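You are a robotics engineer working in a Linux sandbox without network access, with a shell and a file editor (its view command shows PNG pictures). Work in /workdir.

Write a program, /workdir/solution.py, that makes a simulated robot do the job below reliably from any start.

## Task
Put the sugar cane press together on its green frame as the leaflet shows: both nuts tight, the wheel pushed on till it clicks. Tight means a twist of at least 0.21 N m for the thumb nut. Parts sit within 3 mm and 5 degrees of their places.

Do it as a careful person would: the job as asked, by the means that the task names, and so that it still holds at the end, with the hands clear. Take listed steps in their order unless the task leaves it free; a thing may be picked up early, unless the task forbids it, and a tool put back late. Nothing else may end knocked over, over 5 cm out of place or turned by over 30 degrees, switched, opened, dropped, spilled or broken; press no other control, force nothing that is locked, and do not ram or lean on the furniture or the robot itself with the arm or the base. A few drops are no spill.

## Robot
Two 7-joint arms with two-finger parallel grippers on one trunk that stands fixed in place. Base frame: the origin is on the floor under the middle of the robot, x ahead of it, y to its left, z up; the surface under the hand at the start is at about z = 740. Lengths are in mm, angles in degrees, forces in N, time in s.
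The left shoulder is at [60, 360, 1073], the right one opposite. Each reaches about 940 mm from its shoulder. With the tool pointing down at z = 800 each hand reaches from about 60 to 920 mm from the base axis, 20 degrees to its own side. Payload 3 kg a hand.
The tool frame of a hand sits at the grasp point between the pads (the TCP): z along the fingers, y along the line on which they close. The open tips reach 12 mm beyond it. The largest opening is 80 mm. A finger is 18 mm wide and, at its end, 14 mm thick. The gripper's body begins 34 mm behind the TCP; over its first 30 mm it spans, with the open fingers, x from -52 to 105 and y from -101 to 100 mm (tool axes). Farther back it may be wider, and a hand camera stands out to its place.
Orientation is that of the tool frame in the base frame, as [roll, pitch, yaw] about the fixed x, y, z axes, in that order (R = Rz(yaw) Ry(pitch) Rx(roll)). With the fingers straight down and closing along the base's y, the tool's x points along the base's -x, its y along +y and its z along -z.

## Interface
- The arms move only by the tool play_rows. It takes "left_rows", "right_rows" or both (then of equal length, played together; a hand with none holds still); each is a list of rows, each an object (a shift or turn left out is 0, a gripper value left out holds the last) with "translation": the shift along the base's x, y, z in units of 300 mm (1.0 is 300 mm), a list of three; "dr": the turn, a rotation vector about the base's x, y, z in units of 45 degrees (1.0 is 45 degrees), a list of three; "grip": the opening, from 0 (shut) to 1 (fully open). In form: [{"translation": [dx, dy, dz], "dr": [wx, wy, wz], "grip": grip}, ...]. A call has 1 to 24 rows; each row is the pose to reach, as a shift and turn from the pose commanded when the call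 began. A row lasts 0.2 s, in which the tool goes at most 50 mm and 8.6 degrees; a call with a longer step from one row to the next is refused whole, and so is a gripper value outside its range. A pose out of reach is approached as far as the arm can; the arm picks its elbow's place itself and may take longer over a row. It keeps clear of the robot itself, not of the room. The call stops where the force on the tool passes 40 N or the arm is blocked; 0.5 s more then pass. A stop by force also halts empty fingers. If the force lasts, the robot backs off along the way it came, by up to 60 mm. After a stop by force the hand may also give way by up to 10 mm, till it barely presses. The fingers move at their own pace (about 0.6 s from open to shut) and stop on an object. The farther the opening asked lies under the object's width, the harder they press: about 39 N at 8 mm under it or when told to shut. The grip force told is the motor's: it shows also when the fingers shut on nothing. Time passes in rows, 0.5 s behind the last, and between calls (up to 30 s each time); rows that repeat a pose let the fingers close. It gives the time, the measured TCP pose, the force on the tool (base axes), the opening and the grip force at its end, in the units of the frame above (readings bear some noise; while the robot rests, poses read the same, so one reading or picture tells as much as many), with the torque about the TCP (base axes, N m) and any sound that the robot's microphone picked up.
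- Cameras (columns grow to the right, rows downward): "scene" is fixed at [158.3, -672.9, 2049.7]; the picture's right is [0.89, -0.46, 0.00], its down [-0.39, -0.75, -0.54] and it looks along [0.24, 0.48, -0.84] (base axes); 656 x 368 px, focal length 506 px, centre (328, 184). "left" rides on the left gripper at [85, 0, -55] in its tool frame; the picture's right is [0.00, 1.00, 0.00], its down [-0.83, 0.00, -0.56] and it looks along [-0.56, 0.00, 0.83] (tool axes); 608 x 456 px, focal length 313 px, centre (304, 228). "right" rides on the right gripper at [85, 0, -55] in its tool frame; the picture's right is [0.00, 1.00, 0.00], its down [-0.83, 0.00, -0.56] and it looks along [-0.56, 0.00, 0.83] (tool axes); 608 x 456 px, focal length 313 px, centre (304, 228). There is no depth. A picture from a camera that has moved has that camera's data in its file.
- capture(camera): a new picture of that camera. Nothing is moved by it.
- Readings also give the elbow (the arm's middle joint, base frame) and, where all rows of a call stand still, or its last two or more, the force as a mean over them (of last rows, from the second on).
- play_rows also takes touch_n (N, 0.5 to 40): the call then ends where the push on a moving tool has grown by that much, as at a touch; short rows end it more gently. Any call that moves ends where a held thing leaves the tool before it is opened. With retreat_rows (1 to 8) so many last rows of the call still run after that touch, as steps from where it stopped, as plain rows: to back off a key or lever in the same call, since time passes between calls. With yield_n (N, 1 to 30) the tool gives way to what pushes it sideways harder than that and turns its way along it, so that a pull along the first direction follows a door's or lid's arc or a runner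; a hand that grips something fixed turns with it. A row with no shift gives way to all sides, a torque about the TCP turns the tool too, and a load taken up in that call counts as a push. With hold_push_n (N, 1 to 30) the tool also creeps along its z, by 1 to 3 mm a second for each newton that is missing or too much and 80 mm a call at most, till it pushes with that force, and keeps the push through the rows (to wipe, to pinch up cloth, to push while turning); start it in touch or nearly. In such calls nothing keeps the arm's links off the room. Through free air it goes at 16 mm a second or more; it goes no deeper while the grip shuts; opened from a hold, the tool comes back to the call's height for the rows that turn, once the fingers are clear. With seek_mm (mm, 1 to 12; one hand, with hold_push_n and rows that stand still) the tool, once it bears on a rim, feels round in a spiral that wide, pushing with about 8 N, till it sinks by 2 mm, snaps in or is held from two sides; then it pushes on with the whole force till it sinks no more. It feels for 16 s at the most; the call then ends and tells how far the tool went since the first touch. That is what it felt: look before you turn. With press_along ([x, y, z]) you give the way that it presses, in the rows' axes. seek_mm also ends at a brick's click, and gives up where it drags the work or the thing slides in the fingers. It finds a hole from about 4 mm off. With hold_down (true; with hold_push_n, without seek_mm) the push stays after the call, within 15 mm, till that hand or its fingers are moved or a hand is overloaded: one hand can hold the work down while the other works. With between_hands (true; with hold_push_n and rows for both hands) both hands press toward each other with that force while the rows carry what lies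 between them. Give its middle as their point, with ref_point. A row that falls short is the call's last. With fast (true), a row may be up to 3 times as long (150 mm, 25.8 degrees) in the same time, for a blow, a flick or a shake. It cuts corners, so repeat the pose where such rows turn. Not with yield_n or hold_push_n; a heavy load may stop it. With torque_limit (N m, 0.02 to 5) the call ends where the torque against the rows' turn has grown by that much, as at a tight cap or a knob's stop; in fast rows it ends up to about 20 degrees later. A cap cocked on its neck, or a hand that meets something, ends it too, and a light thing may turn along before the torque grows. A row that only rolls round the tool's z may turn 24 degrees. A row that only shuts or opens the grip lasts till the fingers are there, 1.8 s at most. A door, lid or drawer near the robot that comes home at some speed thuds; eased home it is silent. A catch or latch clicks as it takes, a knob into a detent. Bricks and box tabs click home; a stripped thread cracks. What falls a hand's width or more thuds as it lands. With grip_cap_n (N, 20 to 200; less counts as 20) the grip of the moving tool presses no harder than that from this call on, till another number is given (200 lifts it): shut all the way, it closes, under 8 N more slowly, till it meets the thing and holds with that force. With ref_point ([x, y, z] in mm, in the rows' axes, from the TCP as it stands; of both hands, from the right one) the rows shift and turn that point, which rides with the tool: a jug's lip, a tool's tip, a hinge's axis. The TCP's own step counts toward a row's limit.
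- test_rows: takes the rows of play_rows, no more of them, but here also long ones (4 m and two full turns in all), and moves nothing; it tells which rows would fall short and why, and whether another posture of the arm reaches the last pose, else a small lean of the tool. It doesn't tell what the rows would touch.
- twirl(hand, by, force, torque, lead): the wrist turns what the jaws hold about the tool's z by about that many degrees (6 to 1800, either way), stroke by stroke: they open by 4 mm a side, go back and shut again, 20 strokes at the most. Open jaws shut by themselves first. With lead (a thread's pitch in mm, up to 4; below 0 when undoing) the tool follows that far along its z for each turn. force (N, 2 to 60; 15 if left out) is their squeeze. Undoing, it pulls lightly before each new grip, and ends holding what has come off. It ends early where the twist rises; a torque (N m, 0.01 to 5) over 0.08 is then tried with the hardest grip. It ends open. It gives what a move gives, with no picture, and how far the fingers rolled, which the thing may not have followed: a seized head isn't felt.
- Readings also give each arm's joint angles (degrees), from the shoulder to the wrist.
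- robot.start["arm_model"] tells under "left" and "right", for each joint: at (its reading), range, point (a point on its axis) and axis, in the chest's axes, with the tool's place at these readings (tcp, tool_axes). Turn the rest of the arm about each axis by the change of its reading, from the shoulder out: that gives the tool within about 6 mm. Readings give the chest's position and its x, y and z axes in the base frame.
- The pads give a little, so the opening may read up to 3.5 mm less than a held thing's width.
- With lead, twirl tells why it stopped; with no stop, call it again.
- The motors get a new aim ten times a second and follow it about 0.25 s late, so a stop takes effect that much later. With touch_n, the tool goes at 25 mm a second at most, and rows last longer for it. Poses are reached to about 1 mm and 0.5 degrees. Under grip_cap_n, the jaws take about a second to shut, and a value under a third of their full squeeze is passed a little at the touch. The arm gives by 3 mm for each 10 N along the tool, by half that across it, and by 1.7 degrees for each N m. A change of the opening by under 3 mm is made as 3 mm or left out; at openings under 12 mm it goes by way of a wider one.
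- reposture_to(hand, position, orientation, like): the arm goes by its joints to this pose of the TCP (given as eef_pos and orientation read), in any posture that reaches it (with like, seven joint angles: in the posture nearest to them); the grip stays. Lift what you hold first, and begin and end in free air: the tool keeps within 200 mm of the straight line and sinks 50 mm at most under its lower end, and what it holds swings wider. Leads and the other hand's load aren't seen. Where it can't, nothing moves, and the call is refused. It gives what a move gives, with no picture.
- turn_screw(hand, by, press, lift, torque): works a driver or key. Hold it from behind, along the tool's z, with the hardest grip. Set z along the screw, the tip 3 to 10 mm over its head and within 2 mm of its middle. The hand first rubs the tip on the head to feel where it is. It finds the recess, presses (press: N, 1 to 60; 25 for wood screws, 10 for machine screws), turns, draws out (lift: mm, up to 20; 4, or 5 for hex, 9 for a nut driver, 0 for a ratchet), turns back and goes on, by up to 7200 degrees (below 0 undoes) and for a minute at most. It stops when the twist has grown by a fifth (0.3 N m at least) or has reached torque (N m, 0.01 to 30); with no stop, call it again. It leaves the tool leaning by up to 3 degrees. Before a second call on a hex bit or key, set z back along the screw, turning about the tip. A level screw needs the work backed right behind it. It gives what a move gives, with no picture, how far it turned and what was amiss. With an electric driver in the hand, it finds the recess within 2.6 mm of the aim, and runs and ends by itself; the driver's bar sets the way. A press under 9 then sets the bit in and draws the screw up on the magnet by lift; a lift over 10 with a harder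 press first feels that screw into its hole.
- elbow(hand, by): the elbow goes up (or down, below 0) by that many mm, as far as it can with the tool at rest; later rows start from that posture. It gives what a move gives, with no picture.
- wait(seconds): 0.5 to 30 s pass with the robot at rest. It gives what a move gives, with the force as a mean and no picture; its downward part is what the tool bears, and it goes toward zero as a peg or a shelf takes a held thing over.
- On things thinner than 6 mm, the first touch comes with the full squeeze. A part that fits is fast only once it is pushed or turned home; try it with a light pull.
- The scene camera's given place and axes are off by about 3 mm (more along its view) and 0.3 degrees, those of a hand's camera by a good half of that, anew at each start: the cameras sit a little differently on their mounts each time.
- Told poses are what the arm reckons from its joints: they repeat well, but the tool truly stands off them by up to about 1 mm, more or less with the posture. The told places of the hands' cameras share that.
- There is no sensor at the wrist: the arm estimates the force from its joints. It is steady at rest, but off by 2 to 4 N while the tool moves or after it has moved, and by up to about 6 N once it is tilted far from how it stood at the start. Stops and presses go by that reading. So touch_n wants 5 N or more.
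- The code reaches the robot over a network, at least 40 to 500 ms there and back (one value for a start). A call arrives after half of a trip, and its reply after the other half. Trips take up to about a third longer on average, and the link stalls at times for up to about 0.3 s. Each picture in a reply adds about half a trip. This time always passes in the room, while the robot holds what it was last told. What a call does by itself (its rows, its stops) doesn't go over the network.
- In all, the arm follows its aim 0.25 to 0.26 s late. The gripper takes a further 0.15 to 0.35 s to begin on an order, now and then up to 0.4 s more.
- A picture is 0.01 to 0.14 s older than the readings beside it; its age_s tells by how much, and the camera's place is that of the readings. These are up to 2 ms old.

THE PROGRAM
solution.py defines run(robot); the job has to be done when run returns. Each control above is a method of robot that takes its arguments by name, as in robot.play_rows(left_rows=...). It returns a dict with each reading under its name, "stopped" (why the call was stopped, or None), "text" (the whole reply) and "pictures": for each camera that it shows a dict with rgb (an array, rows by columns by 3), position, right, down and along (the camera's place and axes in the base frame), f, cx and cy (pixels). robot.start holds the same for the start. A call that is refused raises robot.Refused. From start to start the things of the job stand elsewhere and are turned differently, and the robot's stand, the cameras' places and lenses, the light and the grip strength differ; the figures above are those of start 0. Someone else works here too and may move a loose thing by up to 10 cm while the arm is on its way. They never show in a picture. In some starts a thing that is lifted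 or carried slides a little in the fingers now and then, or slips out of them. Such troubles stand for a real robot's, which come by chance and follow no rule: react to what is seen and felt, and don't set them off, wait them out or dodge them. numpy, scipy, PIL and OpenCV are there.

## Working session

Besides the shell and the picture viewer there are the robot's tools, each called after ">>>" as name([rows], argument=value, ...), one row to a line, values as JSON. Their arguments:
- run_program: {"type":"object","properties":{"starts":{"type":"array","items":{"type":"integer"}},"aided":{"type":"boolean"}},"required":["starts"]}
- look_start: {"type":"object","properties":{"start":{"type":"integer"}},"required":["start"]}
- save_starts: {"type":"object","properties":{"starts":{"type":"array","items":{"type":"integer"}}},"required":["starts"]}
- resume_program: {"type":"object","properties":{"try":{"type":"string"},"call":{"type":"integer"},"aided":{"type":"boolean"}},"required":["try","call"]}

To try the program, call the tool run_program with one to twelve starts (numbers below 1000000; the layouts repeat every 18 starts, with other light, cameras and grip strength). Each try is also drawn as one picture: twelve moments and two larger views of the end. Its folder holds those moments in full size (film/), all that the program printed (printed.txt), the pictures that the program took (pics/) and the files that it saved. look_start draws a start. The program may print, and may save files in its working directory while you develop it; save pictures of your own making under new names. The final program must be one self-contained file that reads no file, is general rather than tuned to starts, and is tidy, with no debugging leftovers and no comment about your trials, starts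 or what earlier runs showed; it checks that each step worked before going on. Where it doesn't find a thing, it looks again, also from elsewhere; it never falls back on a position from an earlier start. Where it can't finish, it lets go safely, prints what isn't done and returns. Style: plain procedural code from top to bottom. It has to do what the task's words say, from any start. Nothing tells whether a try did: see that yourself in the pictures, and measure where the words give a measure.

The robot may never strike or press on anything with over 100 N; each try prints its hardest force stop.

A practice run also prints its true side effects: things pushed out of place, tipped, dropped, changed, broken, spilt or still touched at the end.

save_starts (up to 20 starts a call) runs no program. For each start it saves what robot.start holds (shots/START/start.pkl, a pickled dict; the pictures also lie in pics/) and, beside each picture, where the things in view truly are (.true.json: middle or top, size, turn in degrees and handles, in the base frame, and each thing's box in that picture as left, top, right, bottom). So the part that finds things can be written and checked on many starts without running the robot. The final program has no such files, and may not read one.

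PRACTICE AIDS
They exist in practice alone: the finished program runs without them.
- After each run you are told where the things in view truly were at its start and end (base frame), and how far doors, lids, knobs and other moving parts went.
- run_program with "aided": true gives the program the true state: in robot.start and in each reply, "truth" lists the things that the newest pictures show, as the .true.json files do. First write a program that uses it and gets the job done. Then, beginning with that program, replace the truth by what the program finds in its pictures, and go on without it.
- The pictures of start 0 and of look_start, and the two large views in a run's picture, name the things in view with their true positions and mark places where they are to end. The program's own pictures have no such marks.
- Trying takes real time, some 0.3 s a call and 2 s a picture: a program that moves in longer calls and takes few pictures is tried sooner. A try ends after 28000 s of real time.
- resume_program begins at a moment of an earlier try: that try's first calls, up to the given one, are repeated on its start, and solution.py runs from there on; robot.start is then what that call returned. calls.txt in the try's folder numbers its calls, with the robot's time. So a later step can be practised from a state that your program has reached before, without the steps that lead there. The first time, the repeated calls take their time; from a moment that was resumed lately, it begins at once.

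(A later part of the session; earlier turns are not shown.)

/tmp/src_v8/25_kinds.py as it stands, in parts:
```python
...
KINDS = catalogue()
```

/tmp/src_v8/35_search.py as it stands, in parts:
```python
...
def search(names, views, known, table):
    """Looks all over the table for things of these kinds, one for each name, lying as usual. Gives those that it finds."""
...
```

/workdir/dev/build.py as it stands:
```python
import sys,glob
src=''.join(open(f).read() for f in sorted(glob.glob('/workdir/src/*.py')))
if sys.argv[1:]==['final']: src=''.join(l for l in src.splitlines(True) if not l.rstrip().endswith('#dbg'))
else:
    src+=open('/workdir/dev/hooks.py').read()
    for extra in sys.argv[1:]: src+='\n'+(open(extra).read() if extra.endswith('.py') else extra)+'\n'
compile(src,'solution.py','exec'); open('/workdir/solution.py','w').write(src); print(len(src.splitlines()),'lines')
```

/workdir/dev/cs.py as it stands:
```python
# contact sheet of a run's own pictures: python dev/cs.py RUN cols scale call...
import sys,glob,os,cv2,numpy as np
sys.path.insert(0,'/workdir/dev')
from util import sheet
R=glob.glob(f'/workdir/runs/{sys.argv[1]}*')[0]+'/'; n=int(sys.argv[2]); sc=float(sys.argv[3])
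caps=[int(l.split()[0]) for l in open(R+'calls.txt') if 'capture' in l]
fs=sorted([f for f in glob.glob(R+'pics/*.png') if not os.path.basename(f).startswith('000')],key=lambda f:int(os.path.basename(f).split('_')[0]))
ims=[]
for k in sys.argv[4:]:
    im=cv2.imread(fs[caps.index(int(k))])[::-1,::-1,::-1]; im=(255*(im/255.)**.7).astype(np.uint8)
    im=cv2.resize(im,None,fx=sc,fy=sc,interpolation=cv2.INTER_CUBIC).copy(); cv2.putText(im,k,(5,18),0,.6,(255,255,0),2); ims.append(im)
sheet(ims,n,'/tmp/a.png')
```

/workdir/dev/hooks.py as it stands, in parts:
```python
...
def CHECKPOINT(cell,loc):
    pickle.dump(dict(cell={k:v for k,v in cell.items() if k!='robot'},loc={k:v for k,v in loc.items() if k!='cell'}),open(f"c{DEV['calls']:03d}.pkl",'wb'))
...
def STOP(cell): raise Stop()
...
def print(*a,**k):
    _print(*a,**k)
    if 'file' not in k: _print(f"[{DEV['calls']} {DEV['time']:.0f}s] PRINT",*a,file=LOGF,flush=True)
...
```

```bash
cd /workdir && cat src/42_hand.py; cat dev/t_plan.py | head -40; cat dev/t_fall.py | head -60
```

```text
# ---------------------------------------------------------------- the hand, its camera and the room they need

HANDS = ("left", "right")
DOWN = np.diag([-1.0, 1, -1, 1])
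MOUNT = shift(85.2, 0, -54.5) @ turn(-26.81, -26.81, 87.08)


def block(xs, ys, zs):
    """A box as its pose and half sizes."""
    return shift(*np.mean([xs, ys, zs], axis=1)), np.abs(np.diff([xs, ys, zs]).ravel()) / 2


def finger_blocks(opening):
    layers = [((-9.2, 9.2), 0, 14.4, (-4, 12.3)), ((-10, 10), 1, 21, (-12, -4)), ((-10.5, 10.5), 1, 28, (-34, -12))]
    return [block(xs, (s * (opening / 2 + inner), s * (opening / 2 + outer)), zs) for xs, inner, outer, zs in layers for s in BOTH]


@functools.lru_cache(200)
def hand_blocks(opening):
    """The hand as boxes in the tool's axes: fingers, body, plug, wrist, its bulge and cable, the camera's stalk, the camera."""
    return finger_blocks(opening) + [
        block((-22, 22), (-103, 103), (-105, -34)), block((-52.5, -20), (-17, 17), (-79, -42)),
        block((-44, 44), (-44, 44), (-190, -100)), block((-32, 32), (-95, 95), (-148, -105)),
        (shift(55, 0, -81) @ turn(y=-20), np.array([34, 6, 6])), (shift(93, 0, -66) @ turn(y=-34), np.array([15, 17, 15]))]


def part_blocks(model, pose):
    """Boxes that enclose a part with this pose."""
    bounds = [(points.min(0), points.max(0)) for points in (model["pieces"] if len(model["pieces"]) < 9 else [model["corners"]])]
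    return [(pose @ shift(*(low + high) / 2), (high - low) / 2) for low, high in bounds]


def block_corners(blocks):
    return [apply(pose, box(BOTH, BOTH, BOTH) * half) for pose, half in blocks]


def block_gaps(blocks, poses, points, most):
    """For each pose of the blocks, the gap between them and the nearest of the points (up to a most)."""
    backs, halves = np.array([inverse(pose) for pose, _ in blocks]), np.array([half for _, half in blocks])
    corners, gaps = np.vstack(block_corners(blocks)), []
    low, high = corners.min(0) - most, corners.max(0) + most
    for pose in poses:
        x, y, z = near = inverse(pose)[:3, :3] @ points.T + inverse(pose)[:3, 3:]
        near = near[:, (z < high[2]) & (z > low[2]) & (x > low[0]) & (x < high[0]) & (y > low[1]) & (y < high[1])]
        beyond = np.abs(backs[:, :3, :3] @ near + backs[:, :3, 3:]) - halves[..., None]
        gaps.append(beyond.max(1).min(initial=most))
    return np.array(gaps)


def arm_balls(arm, postures):
    """Balls that enclose the arm down to the wrist, for each posture: their centres and radii."""
    points, axes, tools = arm_chain(arm, postures)
    shoulder, bend, elbow, wrist = (points[:, j] for j in (1, 2, 3, 5))
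    back, side = arm["side"] * axes[:, 4], -arm["side"] * axes[:, 5]
    balls = [((shoulder + bend) / 2, 72), (bend, 80), (elbow + 45 * axes[:, 3], 70), (elbow - 45 * axes[:, 3], 70)]
    balls += [(wrist + along * back + across * side, radius)
              for along, across, radius in ((280, 0, 68), (205, 15, 62), (140, 55, 55), (75, 78, 52), (0, 75, 56), (0, 30, 56), (0, -8, 57))]
    balls += [(tools[:, :3, 3] - behind * tools[:, :3, 2], 54) for behind in (195, 245)]
    return np.stack([centre for centre, _ in balls], axis=1), np.array([radius for _, radius in balls])


def pads_shape():
    """The edges of the finger pads that the hand's own camera sees when the fingers are wide open."""
    lines = [((7.94, 41, 10.59), (7.94, 49, 10.82)), ((7.94, 50.11, 9.75), (7.94, 50.2, -3.25)), ((5.94, 49.15, -4.45), (-8.06, 49.15, -4.45)),
             ((-10.06, 42, -4.18), (-10.06, 48.5, -4.39)), ((-10.06, 40.8, -3.25), (-10.06, 40.8, 1.75))]
    rows = [np.r_[point, unit(ends[1] - ends[0]), 1, 0, 0, 0, 0, -1]
            for s in BOTH for ends in np.array(lines) * (1, s, 1) for point in np.linspace(*ends, 12)]
    return dict(edges=np.array(rows), middle=np.zeros(3), radius=0.0)


def make_view(picture, opening, mount_error):
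    """A hand camera's picture, made ready for fitting. The tool's pose comes with it."""
    told = shift(*picture["position"])
    told[:3, :3] = Rotation.from_matrix(np.c_[picture["right"], picture["down"], picture["along"]]).as_matrix()
    tool = told @ inverse(MOUNT)
    view = dict(tool=tool, pose=tool @ mount_error @ MOUNT, f=picture["f"], centre=np.array([picture["cx"], picture["cy"]]) - 0.5,
                rgb=picture["rgb"], tone=cv2.GaussianBlur((255 * (picture["rgb"] / 255) ** 0.7).astype(np.float32), (0, 0), 0.6))
    view["blind"] = silhouette(view, block_corners(finger_blocks(opening)), tool, 2)
    return view


def find_mount_error(pictures):
    """How far the camera sits off its place on the hand, told from where it sees the open fingers."""
    views = [make_view(picture, 80, np.eye(4)) for picture in pictures]
    views = [dict(view, pose=MOUNT, blind=0 * view["blind"]) for view in views]
    tries = [fit(pads_shape(), shift(*off), views, np.array([5, 5, 5, 0, 0, 0]), (6, 4, 2, 1.5))
             for off in box((-2.5, 0, 2.5), (-2, 0, 2), (-2, 0, 2))]
    pads, share = max(tries, key=lambda entry: entry[1])
    return inverse(pads) if share > 0.5 else np.eye(4)
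exec(open('/workdir/dev/dv2.py').read())
def mkcell(i):
    d=load_survey(i); things=[dict(t,seated=False,fallen=False) for t in pickle.load(open(f'/workdir/dev/known{i}.pkl','rb'))]; F=things[0]['pose']; things[0]['seated']=True
    st=dict(d['start'])
    class R: start=st
    global find_mount_error
    find_mount_error=lambda p: np.eye(4)
    cell=set_up(R); cell.update(things=things,frame=things[0]); set_frame(cell,F)
    for a in cell['arms'].values(): a.update(at_home(a))
    return cell
def desc(s):
    return f"{s['arm']['hand'][0]}#{s['grip']['number']} c{s['cost']:.1f} t{np.degrees(np.arccos(-s['tool'][2,2].clip(-1,1))):.0f}"
def pdesc(p): return 'NONE' if not p else desc(p['pick'])+(f" HAND{p['meeting']['cost']:.1f} " if 'meeting' in p else ' > ')+desc(p['put'])
_low=low_route
def low_route(*a):
    r=_low(*a); LOW[0]=bool(r); return r
LOW=[0]
def carry(cell,arm,q0,q1,thing,grip):
    t0=time.time(); arm.update(posture=q0,now=arm_chain(arm,q0[None])[2][0],load=thing,hold=inverse(grip['pose']),opening=grip['width'])
    qs=route(cell,arm,q1); hold=arm['hold']; arm.update(at_home(arm),load=None)
    if not qs: return 'NOWAY'
    qs=[q0]+qs; path=np.vstack([np.linspace(a,b,10) for a,b in zip(qs,qs[1:])]); T=arm_chain(arm,path)[2]@hold; m=KINDS[thing['kind']]['model']
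    h=np.array([apply(t,m['corners'])[:,2].min() for t in T])-cell['table']['z']; ds=np.linalg.norm(np.diff([apply(t,m['middle']) for t in T],axis=0),axis=1)
    return f"{'' if LOW[0] else 'OLD '}n{len(qs)-1} L{ds.sum():.0f} hi{ds[h[1:]>100].sum():.0f} max{h.max():.0f} {time.time()-t0:.0f}s"
def carries(cell,p):
    a,b=p['pick'],p['put']; t=a['thing']
    if 'meeting' not in p: return carry(cell,a['arm'],a['lifted'],b['lifted'],t,a['grip'])
    m=p['meeting']; G=arm_chain(a['arm'],m['give'][None])[2][0]; take=solve_arm(b['arm'],(G@m['between'])[None],m['backed'][None])[0][0]
    return carry(cell,a['arm'],a['lifted'],m['give'],t,a['grip'])+f" @{apply(inverse(cell['frame']['pose']),G[:3,3]).round()} "+carry(cell,b['arm'],take,b['lifted'],t,b['grip'])
if __name__=='__main__':
  for i in map(int,sys.argv[1:]):
    cell=mkcell(i); out=[]; T0=time.time(); F=cell['frame']['pose']
    bad=[t for t in cell['things'] if t['kind'] in PARTS and lies_badly(cell,t)]; T1=time.time()
    for k,(name,seat) in enumerate(STEPS):
        for t in list(bad):
            p=park_plan(cell,t)
            if p:
                out.append(f"PARK{k} {t['kind'][:6]} {pdesc(p)} {carries(cell,p)}"); bad=[b for b in bad if b is not t]; t['pose']=p['put']['rest']
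        loose=[t for t in cell['things'] if t['kind']==name and not t.get('seated')]
        p=seat_plan(cell,loose,seat)
# offline: SEED N names -> plans from fallen lies till seated
exec(open('/workdir/dev/t_plan.py').read().split("if __name__")[0])
rng=np.random.default_rng(int(sys.argv[1])); names=sys.argv[3:]
def lie(t): return t['pose'][2,:3].round().astype(int).tolist()
for k in range(int(sys.argv[2])):
    i=int(rng.integers(18)); cell=mkcell(i); name=names[k%len(names)]; t=[t for t in cell['things'] if t['kind']==name][0]; F=cell['frame']['pose']; what=KINDS[name]
    cell,seat=at_its_turn(cell,t); m=what['model']
    for o in cell['things']: o.setdefault('seated',True); o.setdefault('fallen',False)
    flat=cKDTree(room_of(cell,[o for o in cell['things'] if o is not t])['points'][:,:2]); falls=what['falls'][len(what['rests']):] or what['falls']
    rest=falls[(k//len(names))%len(falls)]
    for _ in range(200):
        t['pose']=F@shift(*rng.normal(size=2)*(140,200)+(-30,0))@turn(z=rng.uniform(0,360))@rest; sk=apply(t['pose'],m['skin'])
        if flat.query(sk[:,:2])[0].min()>2 and sk[:,0].min()>cell['table']['low'][0] and np.abs(sk[:,1]-F[1,3]).max()<600: break
    t['fallen']=True; out=[f"{i} {name} {apply(inverse(F),t['pose'][:3,3])[:2].round()} {lie(t)}"]; t0=time.time()
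    for step in range(5):
        plan=seat_plan(cell,[t],seat)
        righting=t['fallen'] and (not plan or 'meeting' in plan) and name!='guard' and park_plan(cell,t,1)
        if plan and not righting: out.append('SEAT '+pdesc(plan)); break
        plan=righting or freeing_plan(cell,t,seat)
        if not plan: out.append('STUCK'); break
        o=plan['pick']['thing']; o['pose']=place=plan['put']['rest']; o['fallen']=o['fallen'] and bool(place[2,:3]@KINDS[o['kind']]['rests'][0][2,:3]<0.9)
        out.append(f"{'' if o is t else o['kind']} {pdesc(plan)} sl{apart(place,plan['put']['place'])[1]:.0f} {lie(o)}")
    else: out.append('LOOP')
    print(' | '.join(out),f'{time.time()-t0:.0f}s',flush=True)
```

```bash
cd /workdir && cat > dev/stop1.py <<'E'
_do_step=do_step; _lose=lose; REF=[0]
def do_step(cell,name,seat):
    r=_do_step(cell,name,seat)
    if name=='pan' and 'nylon bearing' in cell['fallen']: CHECKPOINT(cell,{}); STOP(cell)
    if REF[0]>=3: STOP(cell)
    return r
_swing=swing
def swing(cell,arm,posture,halvings=2):
    try: _swing(cell,arm,posture,halvings)
    except Setback as e:
        if halvings==2 and 'refused' in str(e): REF[0]+=1; CHECKPOINT(cell,dict(hand=arm['hand'],posture=posture))
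        raise
E
python dev/build.py dev/stop1.py
```

```text
2096 lines
```

>>> run_program(starts=[147,149], aided=true)

```text
start 147: the program ran to its end; ended at 2009 s after 794 calls; force stops 0; side effects: none; picture: runs/034_start147/film.png
truly, at the start (base frame, mm): juice pan middle [506.0, 255.0, 755.0], turned 91.0 degrees; strainer middle [499.0, 438.0, 758.0], turned 153.0 degrees; plain roller middle [659.0, 378.0, 776.0], turned -106.0 degrees; drive roller middle [731.0, 344.0, 776.0], turned -106.0 degrees; bronze bearing middle [795.0, 50.0, 764.0], turned -105.0 degrees; nylon bearing middle [778.0, -21.0, 755.0], turned -166.0 degrees; bronze bearing middle [764.0, -174.0, 764.0], turned 38.0 degrees; nylon bearing middle [752.0, -79.0, 755.0], turned 91.0 degrees; finger guard middle [883.0, -387.0, 753.0], turned 64.0 degrees; top plate middle [469.0, -305.0, 754.0], turned -91.0 degrees; thumb nut middle [510.0, 126.0, 748.0], turned -172.0 degrees; thumb nut middle [713.0, 157.0, 748.0], turned -7.0 degrees; hand wheel middle [630.0, -208.0, 772.0], turned -77.0 degrees; roller rest middle [692.0, 352.0, 759.0], turned -106.0 degrees; guard stand middle [750.0, -290.0, 754.0], turned -90.0 degrees
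truly, at the end (base frame, mm): juice pan middle [630.0, 39.0, 767.0], turned 90.0 degrees; strainer middle [629.0, 41.0, 774.0], turned 90.0 degrees; plain roller middle [665.0, 56.0, 825.0], turned -180.0 degrees; drive roller middle [666.0, 44.0, 877.0], turned 1.0 degrees; bronze bearing middle [665.0, -23.0, 851.0], turned 90.0 degrees; nylon bearing middle [665.0, -23.0, 890.0], turned -90.0 degrees; finger guard middle [611.0, 41.0, 852.0], turned -90.0 degrees; top plate middle [666.0, 41.0, 919.0], turned -90.0 degrees; thumb nut middle [691.0, -23.0, 921.0], turned -103.0 degrees; thumb nut middle [639.0, 103.0, 921.0], turned 53.0 degrees; hand wheel middle [666.0, -76.0, 874.0], turned 3.0 degrees
Setback: the pan is out of the fingers.
Setback: the pan does not lie as it seemed to.
Setback: the bronze bearing is out of the fingers.
Setback: the bronze bearing could not be fitted from where it lay.
Setback: the hand touched something on its way.
Setback: the nylon bearing could not be fitted from where it lay.
Setback: the nylon bearing is not where it was.
Setback: the nylon bearing is not to be seen.
Setback: the nylon bearing could not be fitted from where it lay.
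Setback: the nylon bearing could not be fitted from where it lay.
Setback: the nylon bearing is out of the fingers.
Setback: the top plate is out of the fingers.
Setback: the nut is not where it was.
Setback: the nut is out of the fingers.
Setback: the nut does not lie as it seemed to.
All parts of the press are in their places.

start 149: the program ran to its end; ended at 1530 s after 571 calls; force stops 0; side effects: cp stand was pushed out of place; picture: runs/034_start149/film.png
truly, at the start (base frame, mm): juice pan middle [420.0, 91.0, 755.0], turned 80.0 degrees; strainer middle [393.0, 272.0, 758.0], turned -120.0 degrees; plain roller middle [551.0, 170.0, 776.0], turned -85.0 degrees; drive roller middle [630.0, 164.0, 776.0], turned -85.0 degrees; bronze bearing middle [634.0, -302.0, 764.0], turned -149.0 degrees; nylon bearing middle [329.0, -67.0, 755.0], turned -133.0 degrees; bronze bearing middle [547.0, -282.0, 764.0], turned 90.0 degrees; nylon bearing middle [349.0, -174.0, 755.0], turned 92.0 degrees; finger guard middle [789.0, -504.0, 753.0], turned 73.0 degrees; top plate middle [315.0, -411.0, 754.0], turned -96.0 degrees; thumb nut middle [312.0, -9.0, 748.0], turned -50.0 degrees; thumb nut middle [319.0, -293.0, 748.0], turned 3.0 degrees; hand wheel middle [473.0, -451.0, 772.0], turned -48.0 degrees; guard stand middle [647.0, -453.0, 754.0], turned -79.0 degrees; leaflet middle [813.0, -44.0, 873.0], turned -96.0 degrees; roller rest middle [591.0, 158.0, 759.0], turned -85.0 degrees
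truly, at the end (base frame, mm): juice pan middle [479.0, -110.0, 767.0], turned 90.0 degrees; strainer middle [480.0, -110.0, 774.0], turned -89.0 degrees; plain roller middle [515.0, -93.0, 825.0], turned 180.0 degrees; drive roller middle [516.0, -105.0, 877.0], turned 2.0 degrees; bronze bearing middle [515.0, -174.0, 851.0], turned 90.0 degrees; bronze bearing middle [515.0, -46.0, 851.0], turned 90.0 degrees; nylon bearing middle [515.0, -173.0, 890.0], turned 90.0 degrees; finger guard middle [461.0, -110.0, 852.0], turned -90.0 degrees; top plate middle [516.0, -110.0, 919.0], turned 90.0 degrees; thumb nut middle [489.0, -47.0, 921.0], turned -31.0 degrees; thumb nut middle [541.0, -173.0, 921.0], turned 100.0 degrees; hand wheel middle [516.0, -226.0, 874.0], turned 1.0 degrees
Setback: the bronze bearing is out of the fingers.
Setback: the bronze bearing is out of the fingers.
Setback: the bronze bearing is out of the fingers.
Setback: the bronze bearing is out of the fingers.
Setback: the bronze bearing could not be fitted from where it lay.
All parts of the press are in their places.
```

```bash
cd /workdir && grep "PRINT\|PLAN\|LOST\|RUMMAGE\|stand\|refused\|touched" runs/034_start149/log.txt | cut -c1-190; echo; grep "PRINT\|PLAN\|LOST\|RUMMAGE\|refused\|touched" runs/034_start147/log.txt | cut -c1-190
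```

```text
[12 20s] found stand [ 646.6 -453.7  739.5] 0.65
[12 20s] PLAN bronze bearing r#59 c2.3 o14 b110 t0 ASIDE r#59 c5.3 o14 b110 t0 cpu61
[31 88s] PLAN pan l#2 c2.3 o14 b110 t0 > l#2 c2.7 o14 b110 t0 cpu81
[63 158s] PLAN strainer l#2 c2.8 o34 b110 t0 > l#2 c4.8 o34 b110 t18 cpu91
[94 215s] PLAN plain roller l#2 c2.1 o14 b110 t15 > l#2 c2.7 o14 b110 t0 cpu101
[123 269s] PLAN bronze bearing r#17 c1.7 o14 b110 t0 > r#17 c2.8 o14 b110 t0 cpu112
[153 328s] PLAN bronze bearing r#52 c1.8 o14 b110 t0 > r#52 c2.9 o14 b110 t0 cpu125
[167 357s] LOST bronze bearing from pick [-59.2  19.6  25.7] in frame [  59.9 -172.9   25.2]
[167 357s] PRINT Setback: the bronze bearing is out of the fingers.
[176 372s]   again stand [ 0.2 -0.6  0.4 -0.1 -0.1 -0.1] 0.7 true[0.2 1.3 0.6] tilt0
[176 372s] RUMMAGE bronze bearing [  17.5 -174.4    9.8] up [-0.  1.  0.] 0.61 true[-0.6  0.9  1.6] tilt90 10s
[176 372s] PLAN bronze bearing r#130 c7.4 o14 b110 t46 ASIDE r#130 c8.9 o14 b110 t45 cpu154
[186 420s] LOST bronze bearing from pick [118.6  32.5 116.1] in frame [ 135.4 -142.1  126.8]
[186 420s] PRINT Setback: the bronze bearing is out of the fingers.
[197 437s]   again stand [ 0.1  0.5 -0.2  0.1 -0.3  0. ] 0.66 true[0.2 0.8 0.8] tilt0
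[197 437s] RUMMAGE bronze bearing [ 100.1 -157.4   10.9] up [-0.  1. -0.] 0.56 true[-1.5  1.   1.3] tilt90 27s
[197 437s] PLAN bronze bearing r#130 c5.9 o14 b110 t44 ASIDE r#130 c8.5 o14 b110 t45 cpu199
[215 500s] LOST bronze bearing from pick [-15.3 -11.4 154. ] in frame [  83.9 -169.1  163.2]
[215 500s] PRINT Setback: the bronze bearing is out of the fingers.
[224 515s]   again stand [ 5.6  2.7  0.4  0.  -0.   0.3] 0.26 true[ 22.7 -45.    0.4] tilt0
[224 515s] RUMMAGE bronze bearing [  91.3 -282.8   15.2] up [ 0.3 -0.9  0. ] 0.55 true[-0.7  0.6  1.4] tilt90 24s
[224 515s] found stand [ 675.  -497.1  739.5] 0.67
[224 515s] PLAN bronze bearing r#100 c5.3 o14 b110 t20 ASIDE r#100 c17.4 o14 b110 t0 cpu263
[232 561s] LOST bronze bearing from pick [ 46.9 -10.5  35.3] in frame [ 138.2 -292.3   49.9]
[232 561s] PRINT Setback: the bronze bearing is out of the fingers.
[241 576s]   again stand [ 0.1  0.6  1.  -0.  -0.1  0.1] 0.71 true[-0.1  0.4  0. ] tilt0
[241 576s] RUMMAGE bronze bearing [  91.9 -282.9   10.3] up [-0.  1.  0.] 0.63 true[-1.2  1.2  1.1] tilt90 11s
[241 576s] PLAN bronze bearing r#130 c8.8 o14 b110 t46 ASIDE r#130 c8.5 o14 b110 t45 cpu290
[267 648s] PRINT Setback: the bronze bearing could not be fitted from where it lay.
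[267 648s] PLAN bronze bearing r#17 c1.7 o14 b110 t0 > r#17 c2.9 o14 b110 t0 cpu298
[297 711s] PLAN drive roller l#2 c1.7 o14 b110 t15 > l#2 c2.1 o14 b110 t15 cpu313
[325 764s] PLAN nylon bearing r#12 c2.5 o14 b110 t30 > r#12 c5.2 o5 b110 t30 cpu327
[355 823s] PLAN nylon bearing r#18 c2.9 o14 b110 t15 > r#18 c5.3 o14 b110 t15 cpu342
[385 882s] PLAN guard r#94 c2.6 o14 b110 t0 HAND l#2 c4.0 o9 b110 t0 cpu361
[439 986s] PLAN top plate r#7 c4.8 o9 b110 t0 > r#7 c2.1 o14 b110 t0 cpu375
[449 1008s]  ! refused reposture_to it found no way there; nothing moved {'hand': 'right', 'position': [516.0, -110.0, 1265.0], 'orientation': [180.0, 0.0, -90.0], 'like': [20.0, -7.0, 8.0, 
[449 1008s]  ! refused reposture_to it found no way there; nothing moved {'hand': 'right', 'position': [663.0, -382.0, 1013.0], 'orientation': [153.0, -35.0, -9.0], 'like': [24.0, 7.0, -22.0
[466 1047s] PLAN nut r#0 c2.9 o14 b110 t0 > r#0 c2.5 o14 b110 t0 cpu393
[500 1256s] PLAN nut l#1 c5.0 o14 b110 t0 > l#1 c3.3 o14 b110 t0 cpu400
[536 1460s] PLAN wheel r#4 c2.2 o14 b110 t0 > r#4 c2.2 o14 b110 t90 cpu408
[569 1530s] PRINT All parts of the press are in their places.

[12 19s] PLAN nut l#11 c4.2 o14 b110 t15 ASIDE l#11 c8.8 o14 b110 t15 cpu53
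[38 93s] PLAN nylon bearing r#8 c7.6 o14 b110 t30 ASIDE r#8 c7.2 o14 b110 t30 cpu85
[62 159s] PLAN pan l#2 c2.3 o14 b110 t0 > l#2 c2.2 o14 b110 t0 cpu97
[80 198s] LOST pan from pick [ 124.9 -215.4   64.1] in frame [-35.    0.1  63.2]
[80 198s] PRINT Setback: the pan is out of the fingers.
[92 216s] RUMMAGE pan [-32.   -0.7  15.5] up [ 0.1 -0.2  1. ] 0.54 true[ 0.3 -3.  -3.1] tilt0 55s
[92 216s] PLAN pan r#15 c4.1 o9 b110 t37 > r#15 c5.0 o14 b110 t30 cpu161
[97 256s] PRINT Setback: the pan does not lie as it seemed to.
[97 256s] PLAN strainer l#2 c1.8 o34 b110 t0 > l#2 c4.2 o34 b110 t18 cpu162
[129 312s] PLAN plain roller l#2 c2.0 o14 b110 t15 > l#2 c2.3 o14 b110 t0 cpu172
[160 362s] PLAN bronze bearing r#52 c1.7 o14 b110 t1 > r#52 c3.2 o14 b110 t0 cpu184
[190 424s] PLAN bronze bearing l#52 c2.6 o14 b110 t0 > l#52 c2.9 o14 b110 t0 cpu198
[205 454s] LOST bronze bearing from pick [-18.8 -14.5 203.8] in frame [111.5  -3.6 204. ]
[205 454s] PRINT Setback: the bronze bearing is out of the fingers.
[216 472s] RUMMAGE bronze bearing [ 141.3 -153.4   13. ] up [-0.   1.  -0.1] 0.52 true[ 0.7  0.  -0.1] tilt90 29s
[216 472s] PLAN bronze bearing r#92 c9.3 o14 b50 t26 ASIDE r#92 c8.3 o14 b110 t60 cpu243
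[238 540s] PRINT Setback: the bronze bearing could not be fitted from where it lay.
[238 540s] PLAN bronze bearing r#52 c1.8 o14 b110 t1 > r#52 c2.8 o14 b110 t0 cpu253
[265 591s] PLAN drive roller l#2 c1.7 o14 b110 t1 > l#2 c1.7 o14 b110 t0 cpu267
[294 643s] PLAN nylon bearing r#30 c2.8 o14 b110 t15 > r#30 c5.7 o14 b110 t15 cpu280
[336 714s] PLAN nylon bearing l#20 c6.0 o14 b110 t45 > l#20 c11.1 o5 b110 t45 cpu297
[343 735s] touched [  1.5   1.  -14.1]
[344 736s] PRINT Setback: the hand touched something on its way.
[344 736s] PLAN nylon bearing r#44 c2.6 o14 b110 t15 ASIDE r#44 c6.9 o14 b110 t15 cpu317
[364 802s] PRINT Setback: the nylon bearing could not be fitted from where it lay.
[364 802s] PLAN nylon bearing r#3 c1.9 o14 b110 t0 > r#3 c5.8 o14 b110 t0 cpu337
[370 818s] PRINT Setback: the nylon bearing is not where it was.
[392 853s] PRINT Setback: the nylon bearing is not to be seen.
[401 868s] RUMMAGE nylon bearing NONE 41s
[410 912s] RUMMAGE nylon bearing [  93.5 -163.8    9.9] up [0. 1. 0.] 0.47 true[-1.5  1.3  0.6] tilt90 43s
[410 912s] PLAN nylon bearing r#73 c4.4 o14 b110 t3 ASIDE r#73 c18.0 o14 b110 t0 cpu471
[428 974s] PRINT Setback: the nylon bearing could not be fitted from where it lay.
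[428 974s] PLAN nylon bearing r#116 c6.3 o14 b110 t45 ASIDE r#116 c11.6 o14 b110 t27 cpu489
[448 1021s] PRINT Setback: the nylon bearing could not be fitted from where it lay.
[448 1021s] PLAN nylon bearing r#3 c2.2 o14 b110 t0 > r#3 c5.8 o14 b110 t0 cpu499
[458 1045s] LOST nylon bearing from pick [-0.7 -0.7 36. ] in frame [ 156.2 -181.    35.8]
[458 1045s] PRINT Setback: the nylon bearing is out of the fingers.
[468 1059s] RUMMAGE nylon bearing [ 157.4 -180.5    0. ] up [-0.  -0.1  1. ] 0.64 true[-0.3  0.6  0.8] tilt0 18s
[468 1059s] PLAN nylon bearing r#23 c2.4 o14 b110 t15 > r#23 c5.3 o14 b110 t15 cpu527
[496 1130s] PLAN guard r#93 c2.9 o9 b110 t14 HAND l#2 c3.9 o5 b110 t0 cpu543
[553 1228s] PLAN top plate r#2 c2.4 o9 b110 t1 > r#2 c2.3 o14 b110 t0 cpu555
[564 1248s] LOST top plate from pick [ 0.6 -0.4 47.1] in frame [-194.5 -344.    45.2]
[564 1248s] PRINT Setback: the top plate is out of the fingers.
[573 1260s] RUMMAGE top plate [-194.1 -344.9   -1.2] up [ 0. -0.  1.] 0.6 true[-0.1  0.6  0. ] tilt0 61s
[573 1260s] PLAN top plate r#7 c2.4 o14 b110 t1 > r#7 c2.3 o14 b110 t0 cpu620
[600 1330s] PLAN nut l#1 c5.1 o14 b110 t0 > l#1 c2.5 o14 b110 t0 cpu630
[607 1346s] PRINT Setback: the nut is not where it was.
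[618 1362s] PLAN nut l#0 c3.3 o14 b110 t0 > l#0 c2.5 o14 b110 t0 cpu634
[630 1386s] LOST nut from pick [ 6.9 82.9 45. ] in frame [-199.1 -113.5   44.8]
[630 1386s] PRINT Setback: the nut is out of the fingers.
[640 1400s] RUMMAGE nut NONE 10s
[649 1424s] RUMMAGE nut [-243.3 -126.9   -1.1] up [-0.1  0.1  1. ] 0.49 true[1.1 0.4 0. ] tilt180 12s
[649 1424s] PLAN nut l#1 c3.7 o14 b110 t6 > l#1 c2.5 o14 b110 t0 cpu664
[655 1449s] PRINT Setback: the nut does not lie as it seemed to.
[655 1449s] PLAN nut r#19 c4.7 o14 b110 t1 HAND l#0 c2.5 o14 b110 t0 cpu676
[718 1721s] PLAN nut l#0 c5.5 o14 b110 t0 > l#0 c2.6 o14 b110 t0 cpu690
[760 1938s] PLAN wheel r#4 c2.1 o14 b110 t0 > r#4 c2.3 o14 b110 t90 cpu705
[794 2009s] PRINT All parts of the press are in their places.
```

View /workdir/runs/034_start149/film.png

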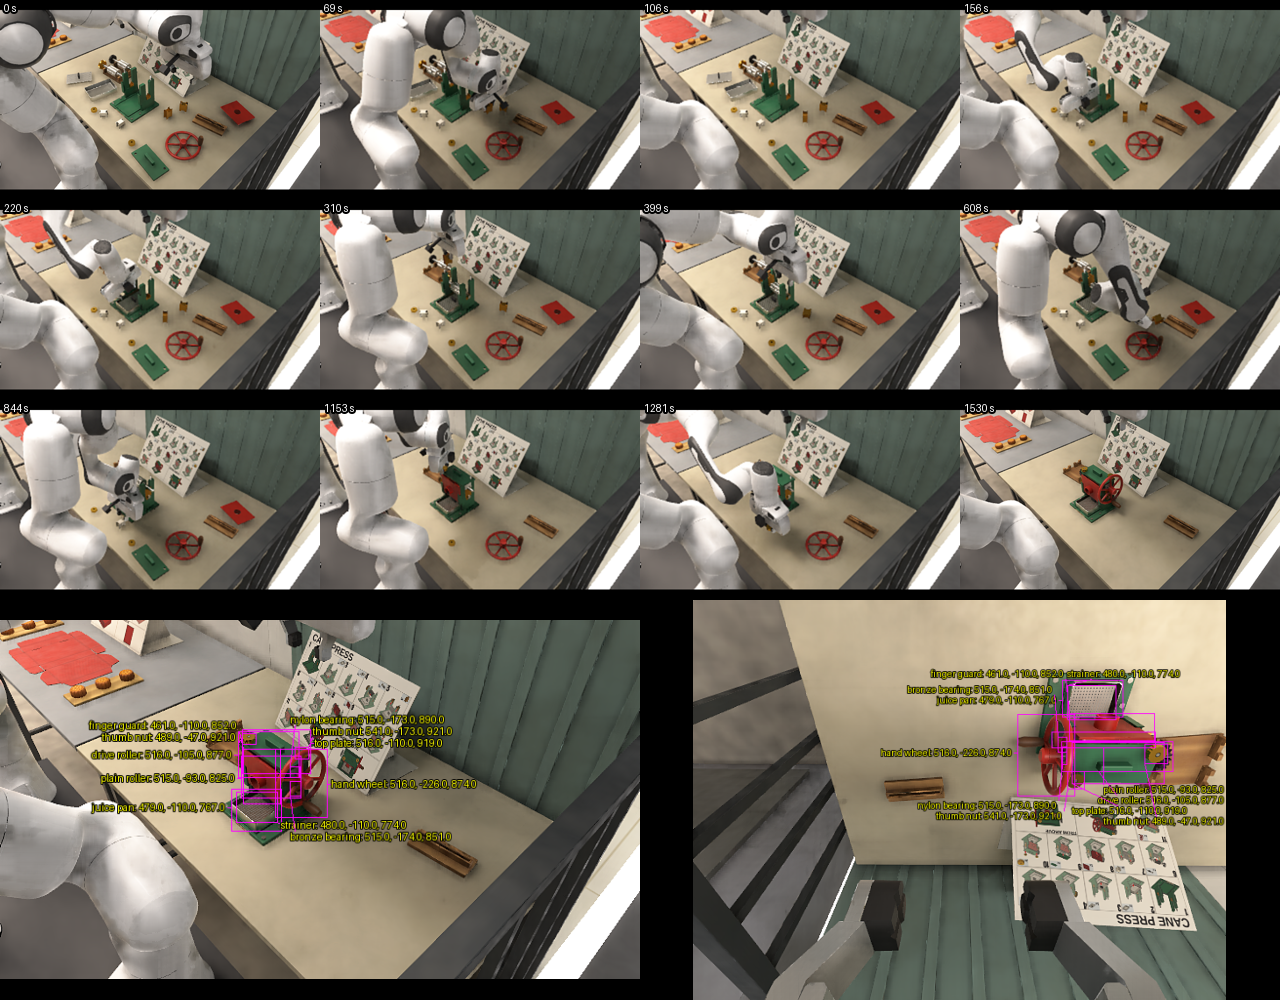

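```bash
cd /workdir && cat dev/drop.py | head -30; cat > dev/t_slips.py <<'E'
exec(open('/workdir/dev/dv2.py').read())
import re,collections
st=collections.defaultdict(lambda:[0,0,[]])
for f in sorted(glob.glob('/workdir/runs/0[2-9]*/log.txt')):
    if int(f.split('/')[-2][:3])<23: continue
    cur=None; prov=False
    for l in open(f):
        m=re.search(r'PLAN (.*) [lr]#(\d+) .*?(ASIDE|HAND|>) ',l)
        if m:
            k=m[1]; n=int(m[2]); g=[w for w in KINDS[k]['grips']+KINDS[k]['spare'] if w['number']==n]
            sp=bool(g) and not g[0]['seats']; cur=(k,'spare' if sp else 'main'); st[cur][0]+=1; prov=False
        if 'DROP' in l: prov=True
        if 'LOST' in l and cur and not prov: st[cur][1]+=1; st[cur][2].append(f.split('/')[-2][4:].replace('start','')+f'#{n}')
for k in sorted(st): print(k,*st[k])
for n in (130,100,92,52):
    g=[w for w in KINDS['bronze bearing']['grips']+KINDS['bronze bearing']['spare'] if w['number']==n][0]; print(n,g['width'],g['pose'][:3].round(2).tolist())
E
python dev/t_slips.py; grep -n "def bearing_shape" -A16 src/20_models.py; grep -n "def stand_shape" -A8 src/20_models.py; grep -n "def rest_shape" -A8 src/20_models.py
```

```text
# provoked drops (practice only): DROPS = {kind: fraction of the carry}
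import random
DROPPED=set()
_fit_in=fit_in
def fit_in(cell,station,seat):
    arm=station['arm']; name=arm['load']['kind']; key=(name,tuple(seat[:3,3]))
    rng=random.Random(str((key,cell['frame']['pose'][:3,3].round(1).tolist())))
    if key not in DROPPED and rng.random()<DROP_CHANCE.get(name,DROP_CHANCE.get('*',0)):
        DROPPED.add(key); qs=[arm['posture']]+route(cell,arm,station['lifted'])
        if len(qs)>1:
            path=np.vstack([np.linspace(a,b,30) for a,b in zip(qs,qs[1:])]); P=arm_chain(arm,path)[2][:,:3,3]
            s=np.r_[0,np.cumsum(np.linalg.norm(np.diff(P,axis=0),axis=1))]; f=rng.uniform(*DROP_RANGE)
            k=min(np.searchsorted(s,f*s[-1]),len(s)-1); k0=np.searchsorted(s,max(s[k]-90,0))
            for q in qs[1:k0//30+1]+[path[k0]]:
                if np.abs(q-arm['posture']).max()>1: swing(cell,arm,q)
            T0=arm_chain(arm,path[k0][None])[2][0]; T1=arm_chain(arm,path[k][None])[2][0]; way=(T1-T0)[:3,3]; spin=turn_vector(T1@inverse(T0))
            n=max(4,int(np.linalg.norm(spin)/8)+1)
            rows=[dict(translation=list(way*(j+1)/n/300),dr=list(spin*(j+1)/n/45)) for j in range(n)]
            for r in rows[-2:]: r['grip']=min(1,(arm['opening']+16)/80)
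            LOG('DROP',name,f)
            command(cell,arm,'play_rows',**{arm['hand']+'_rows':rows}); command(cell,arm,'wait',seconds=1); lose_load(cell,arm)
    return _fit_in(cell,station,seat)
def tighten(cell,arm,nut): arm['load']=None; return True
_check_seat=check_seat
def check_seat(cell,arm,thing,out):
    if thing['kind']=='nut': thing['seated']=True; thing['pose']=shift(z=8)@thing['pose']; return
    _check_seat(cell,arm,thing,out)
ATTEMPTS=8
('bronze bearing', 'main') 67 5 ['83#52', '113#17', '113#52', '147#52', '149#52']
('bronze bearing', 'spare') 20 3 ['149#130', '149#130', '149#100']
('drive roller', 'main') 30 0 []
('guard', 'main') 38 4 ['51#79', '71#80', '71#87', '96#37']
('nut', 'main') 86 3 ['56#1', '112#0', '147#0']
('nut', 'spare') 24 2 ['56#31', '91#13']
('nylon bearing', 'main') 76 4 ['71#4', '96#3', '112#39', '147#3']
('nylon bearing', 'spare') 27 2 ['71#72', '71#73']
('pan', 'main') 39 2 ['56#7', '147#2']
('plain roller', 'main') 45 2 ['56#2', '113#2']
('plain roller', 'spare') 1 0 []
('strainer', 'main') 36 0 []
('top plate', 'main') 33 1 ['147#2']
('wheel', 'main') 41 2 ['84#4', '97#4']
130 36 [[0.0, 1.0, 0.0, 0.0], [0.71, 0.0, -0.71, 7.83], [-0.71, 0.0, -0.71, 39.83]]
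100 48 [[-1.0, 0.0, 0.0, 11.0], [0.0, 0.0, 1.0, -6.0], [0.0, 1.0, 0.0, 24.0]]
92 36 [[0.0, -1.0, 0.0, 0.0], [0.5, 0.0, 0.87, -5.2], [-0.87, 0.0, 0.5, 7.0]]
52 21 [[1.0, 0.0, 0.0, -5.0], [0.0, -1.0, 0.0, 0.0], [0.0, 0.0, -1.0, 45.0]]
45:def bearing_shape(height, notch, floor):
46-    """Its level edges count threefold: they alone show how it is tipped between the pads."""
47-    wall = [(9.8, 0), (11.2, 0), (8.4, 1.8), (12, 3)]
48-    wall += [(x, height - z) for x, z in wall] if floor < height else [(8.4, height), (12, height)]
49-    pieces = [box((-12, 12), (-10.5, 10.5), (notch, floor))]
50-    for s in BOTH:
51-        pieces += [np.array([(s * x, y, z) for x, z in wall for y in (-10.5, 10.5)])]
52-        pieces += [box((s * 12, s * 17.9), (t * 7.6, t * 10.5), (0, height)) for t in BOTH]
53-    model = shape(pieces, 2)
54-    level = model["edges"][np.abs(model["edges"][:, 5]) < 0.5]
55-    return dict(model, edges=np.vstack([model["edges"], level, level]))
56-
57-
58-def guard_shape():
59-    rims = [hole(16, 2.5, axis=0, count=30), rings([(16, -20), (16, -24.5), (19, -24.5), (19, -20)], 0, count=30)]
60-    model = shape([box((-2.5, 2.5), (-65, 65), (-50, 50))], 3, rims, [lathe([(18.8, -2.5), (18.8, -24.5)], 0)])
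61-    return dict(model, skin=np.vstack([model["skin"][np.hypot(*model["skin"][:, 1:].T) > 16], rims[0][:, :3]]))
86:def stand_shape():
87-    return shape([box((-30, 30), (-75, 75), (0, 10))] + [box((s * 3.1, s * 8.4), (-70, 70), (10, 27)) for s in BOTH], 4)
88-
89-
90-def leaflet_shape():
91-    sheet = np.vstack([box((-97, -94), (-210, 210), (4,)), box((51, 54), (-210, 210), (265,))])
92-    return shape([sheet], 7, bare=[np.vstack([box((-90, 96), (-200, 200), (0,)), box((20,), (-200, 200), (190,))])])
81:def rest_shape():
82-    horns = [box((x + t * 10.3, x + t * 26), (s * 58, s * 68), (6, 38)) for x in (39, -39) for s in BOTH for t in BOTH]
83-    return shape([box((-66, 66), (-75, 75), (0, 6)), *horns], 4)
84-
85-
86-def stand_shape():
87-    return shape([box((-30, 30), (-75, 75), (0, 10))] + [box((s * 3.1, s * 8.4), (-70, 70), (10, 27)) for s in BOTH], 4)
88-
89-
```

```bash
cd /workdir && sed -n 1,75p runs/033_start147/calls.txt | awk '{printf "%s:%s:%s ", $1,$2,substr($4,1,4)}'; python dev/cs.py 033_start147 3 0.8 $(grep capture runs/033_start147/calls.txt | awk '$1>12 && $1<92 {print $1}' | sed -n 4,15p); sed -n 176,232p runs/034_start149/log.txt | cut -c1-150 | head -5; grep -n "^\[\(17[6-9]\|1[89][0-9]\|2[0-3][0-9]\) " runs/034_start149/log.txt | grep "bronze\|!" | cut -c1-210
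```

```text
1:2.3:repo 2:4.8:repo 3:5.0:capt 4:8.0:repo 5:8.1:capt 6:10.3:repo 7:10.4:capt 8:13.7:repo 9:17.3:repo 10:17.4:capt 11:19.3:repo 12:19.4:capt 13:50.7:play 14:54.7:repo 15:54.8:capt 16:59.4:play 17:59.5:capt 18:62.0:play 19:63.8:play 20:65.4:play 21:65.5:capt 22:68.5:play 23:73.3:repo 24:74.8:repo 25:76.2:repo 26:77.5:repo 27:78.7:repo 28:79.9:repo 29:81.1:repo 30:82.3:repo 31:83.6:repo 32:85.0:repo 33:85.1:capt 34:88.9:play 35:91.7:play 36:93.0:play 37:94.8:play 38:94.9:capt 39:126.2:repo 40:128.7:repo 41:130.1:play 42:133.8:repo 43:134.0:capt 44:138.7:play 45:138.8:capt 46:141.5:play 47:142.7:play 48:144.3:play 49:144.4:capt 50:149.0:repo 51:150.8:repo 52:154.9:repo 53:156.5:play 54:156.6:capt 55:159.0:repo 56:159.1:capt 57:161.5:repo 58:161.6:capt 59:164.3:repo 60:167.2:repo 61:168.4:play 62:168.5:capt 63:200.3:repo 64:200.5:capt 65:202.2:repo 66:202.3:capt 67:205.3:repo 68:208.8:repo 69:208.9:capt 70:210.7:repo 71:210.8:capt 72:243.8:repo 73:245.4:play 74:248.0:repo 75:248.1:capt [272 663s]   again bronze bearing [-0.7  0.2  0.  -0.   0.5 -0.2] 0.74 true[-0.1  0.6  1. ] tilt180
[272 663s]   again bronze bearing [ 0.1 -0.1 -0.3 -0.   0.5  0. ] 0.74 true[-0.5  0.6  1.3] tilt180
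[276 669s]   hold bronze bearing [ 0.1 -0.1  0.2 -0.  -0.3 -0.1] 0.73 true[-0.3  1.   0.8] tilt180
[286 686s]   hold bronze bearing [ 0. -0.  0.  0.  0.  0.] 0.68 true[-0.5  0.4  1.5] tilt179
[286 686s]    frame [ 0.6 -0.2  0.8] [ 0.  -0.2 -0.1] 0.74
116:[176 372s] RUMMAGE bronze bearing [  17.5 -174.4    9.8] up [-0.  1.  0.] 0.61 true[-0.6  0.9  1.6] tilt90 10s
117:[176 372s] PLAN bronze bearing r#130 c7.4 o14 b110 t46 ASIDE r#130 c8.9 o14 b110 t45 cpu154
118:[179 403s]   again bronze bearing [-0.4 -0.2 -0.3 -0.3  0.4 -0. ] 0.7 true[-0.2  1.1  2.1] tilt90
119:[179 403s]   again bronze bearing [-0.  -0.   0.3 -0.3  0.4  0. ] 0.7 true[-0.2  1.1  2. ] tilt90
120:[181 408s]   again bronze bearing [-0.5 -0.5  2.1 -2.   3.2  0.3] 0.66 true[0.4 1.6 1.5] tilt90
121:[181 408s]   again bronze bearing [ 0.3  0.3 -1.3  0.8 -1.8 -0.2] 0.67 true[0.  1.3 2. ] tilt90
122:[185 414s]   hold bronze bearing [-0.8 -0.1 -0.   0.1  0.1 -0. ] 0.67 true[0.7 1.3 2. ] tilt90
123:[186 420s]  ! reposture_to right {} stopped (right hand): the held thing left the tool; the commanded pose is now the measured one [] F [0.2, -0.7, 0.8] w 0.0  
124:[186 420s] LOST bronze bearing from pick [118.6  32.5 116.1] in frame [ 135.4 -142.1  126.8]
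125:[186 420s] PRINT Setback: the bronze bearing is out of the fingers.
130:[197 437s] RUMMAGE bronze bearing [ 100.1 -157.4   10.9] up [-0.  1. -0.] 0.56 true[-1.5  1.   1.3] tilt90 27s
131:[197 437s] PLAN bronze bearing r#130 c5.9 o14 b110 t44 ASIDE r#130 c8.5 o14 b110 t45 cpu199
132:[200 473s]   again bronze bearing [-0.4 -0.1 -2.6  1.9 -1.2 -0.2] 0.73 true[-1.1  1.1  3. ] tilt90
133:[200 473s]   again bronze bearing [ 0.1  0.1 -0.4  0.2 -0.1 -0. ] 0.72 true[-1.2  1.1  3.3] tilt90
134:[202 478s]   again bronze bearing [-0.8 -0.5  3.6 -3.4  2.  -0.4] 0.7 true[-0.4  1.7  1.4] tilt90
135:[202 478s]   again bronze bearing [ 0.5  0.2 -2.3  2.7 -1.1  0.5] 0.69 true[-0.8  1.4  2.5] tilt90
136:[206 484s]   hold bronze bearing [ 0.2  0.   0.3 -0.2  0.1  0.2] 0.67 true[-0.1  0.7  1.9] tilt90
137:[215 500s]  ! reposture_to right {} stopped (right hand): the held thing left the tool; the commanded pose is now the measured one ['heard: thud'] F [2.0, -2.0, -0.2] w 0.0  
138:[215 500s] LOST bronze bearing from pick [-15.3 -11.4 154. ] in frame [  83.9 -169.1  163.2]
139:[215 500s] PRINT Setback: the bronze bearing is out of the fingers.
146:[224 515s] RUMMAGE bronze bearing [  91.3 -282.8   15.2] up [ 0.3 -0.9  0. ] 0.55 true[-0.7  0.6  1.4] tilt90 24s
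148:[224 515s] PLAN bronze bearing r#100 c5.3 o14 b110 t20 ASIDE r#100 c17.4 o14 b110 t0 cpu263
149:[227 549s]   again bronze bearing [ 0.3  0.6 -1.  -0.3  0.   0.2] 0.76 true[-1.  -0.1  2.4] tilt90
150:[227 549s]   again bronze bearing [ 0.  -0.  -0.2 -0.   0.  -0. ] 0.75 true[-1.  -0.1  2.5] tilt90
151:[229 554s]   again bronze bearing [-0.5 -0.   1.1  0.7  0.1  0.1] 0.67 true[-0.5 -0.1  1.5] tilt90
152:[229 554s]   again bronze bearing [ 0.3  0.3 -0.6 -0.  -0.2 -0.2] 0.66 true[-0.8 -0.2  2. ] tilt90
153:[232 561s]  ! play_rows right {} stopped in row 5 (right hand): the held thing left the tool; the commanded pose is now the measured one [] F [-1.2, 0.5, 0.4] w 23.7  
154:[232 561s] LOST bronze bearing from pick [ 46.9 -10.5  35.3] in frame [ 138.2 -292.3   49.9]
155:[232 561s] PRINT Setback: the bronze bearing is out of the fingers.
```

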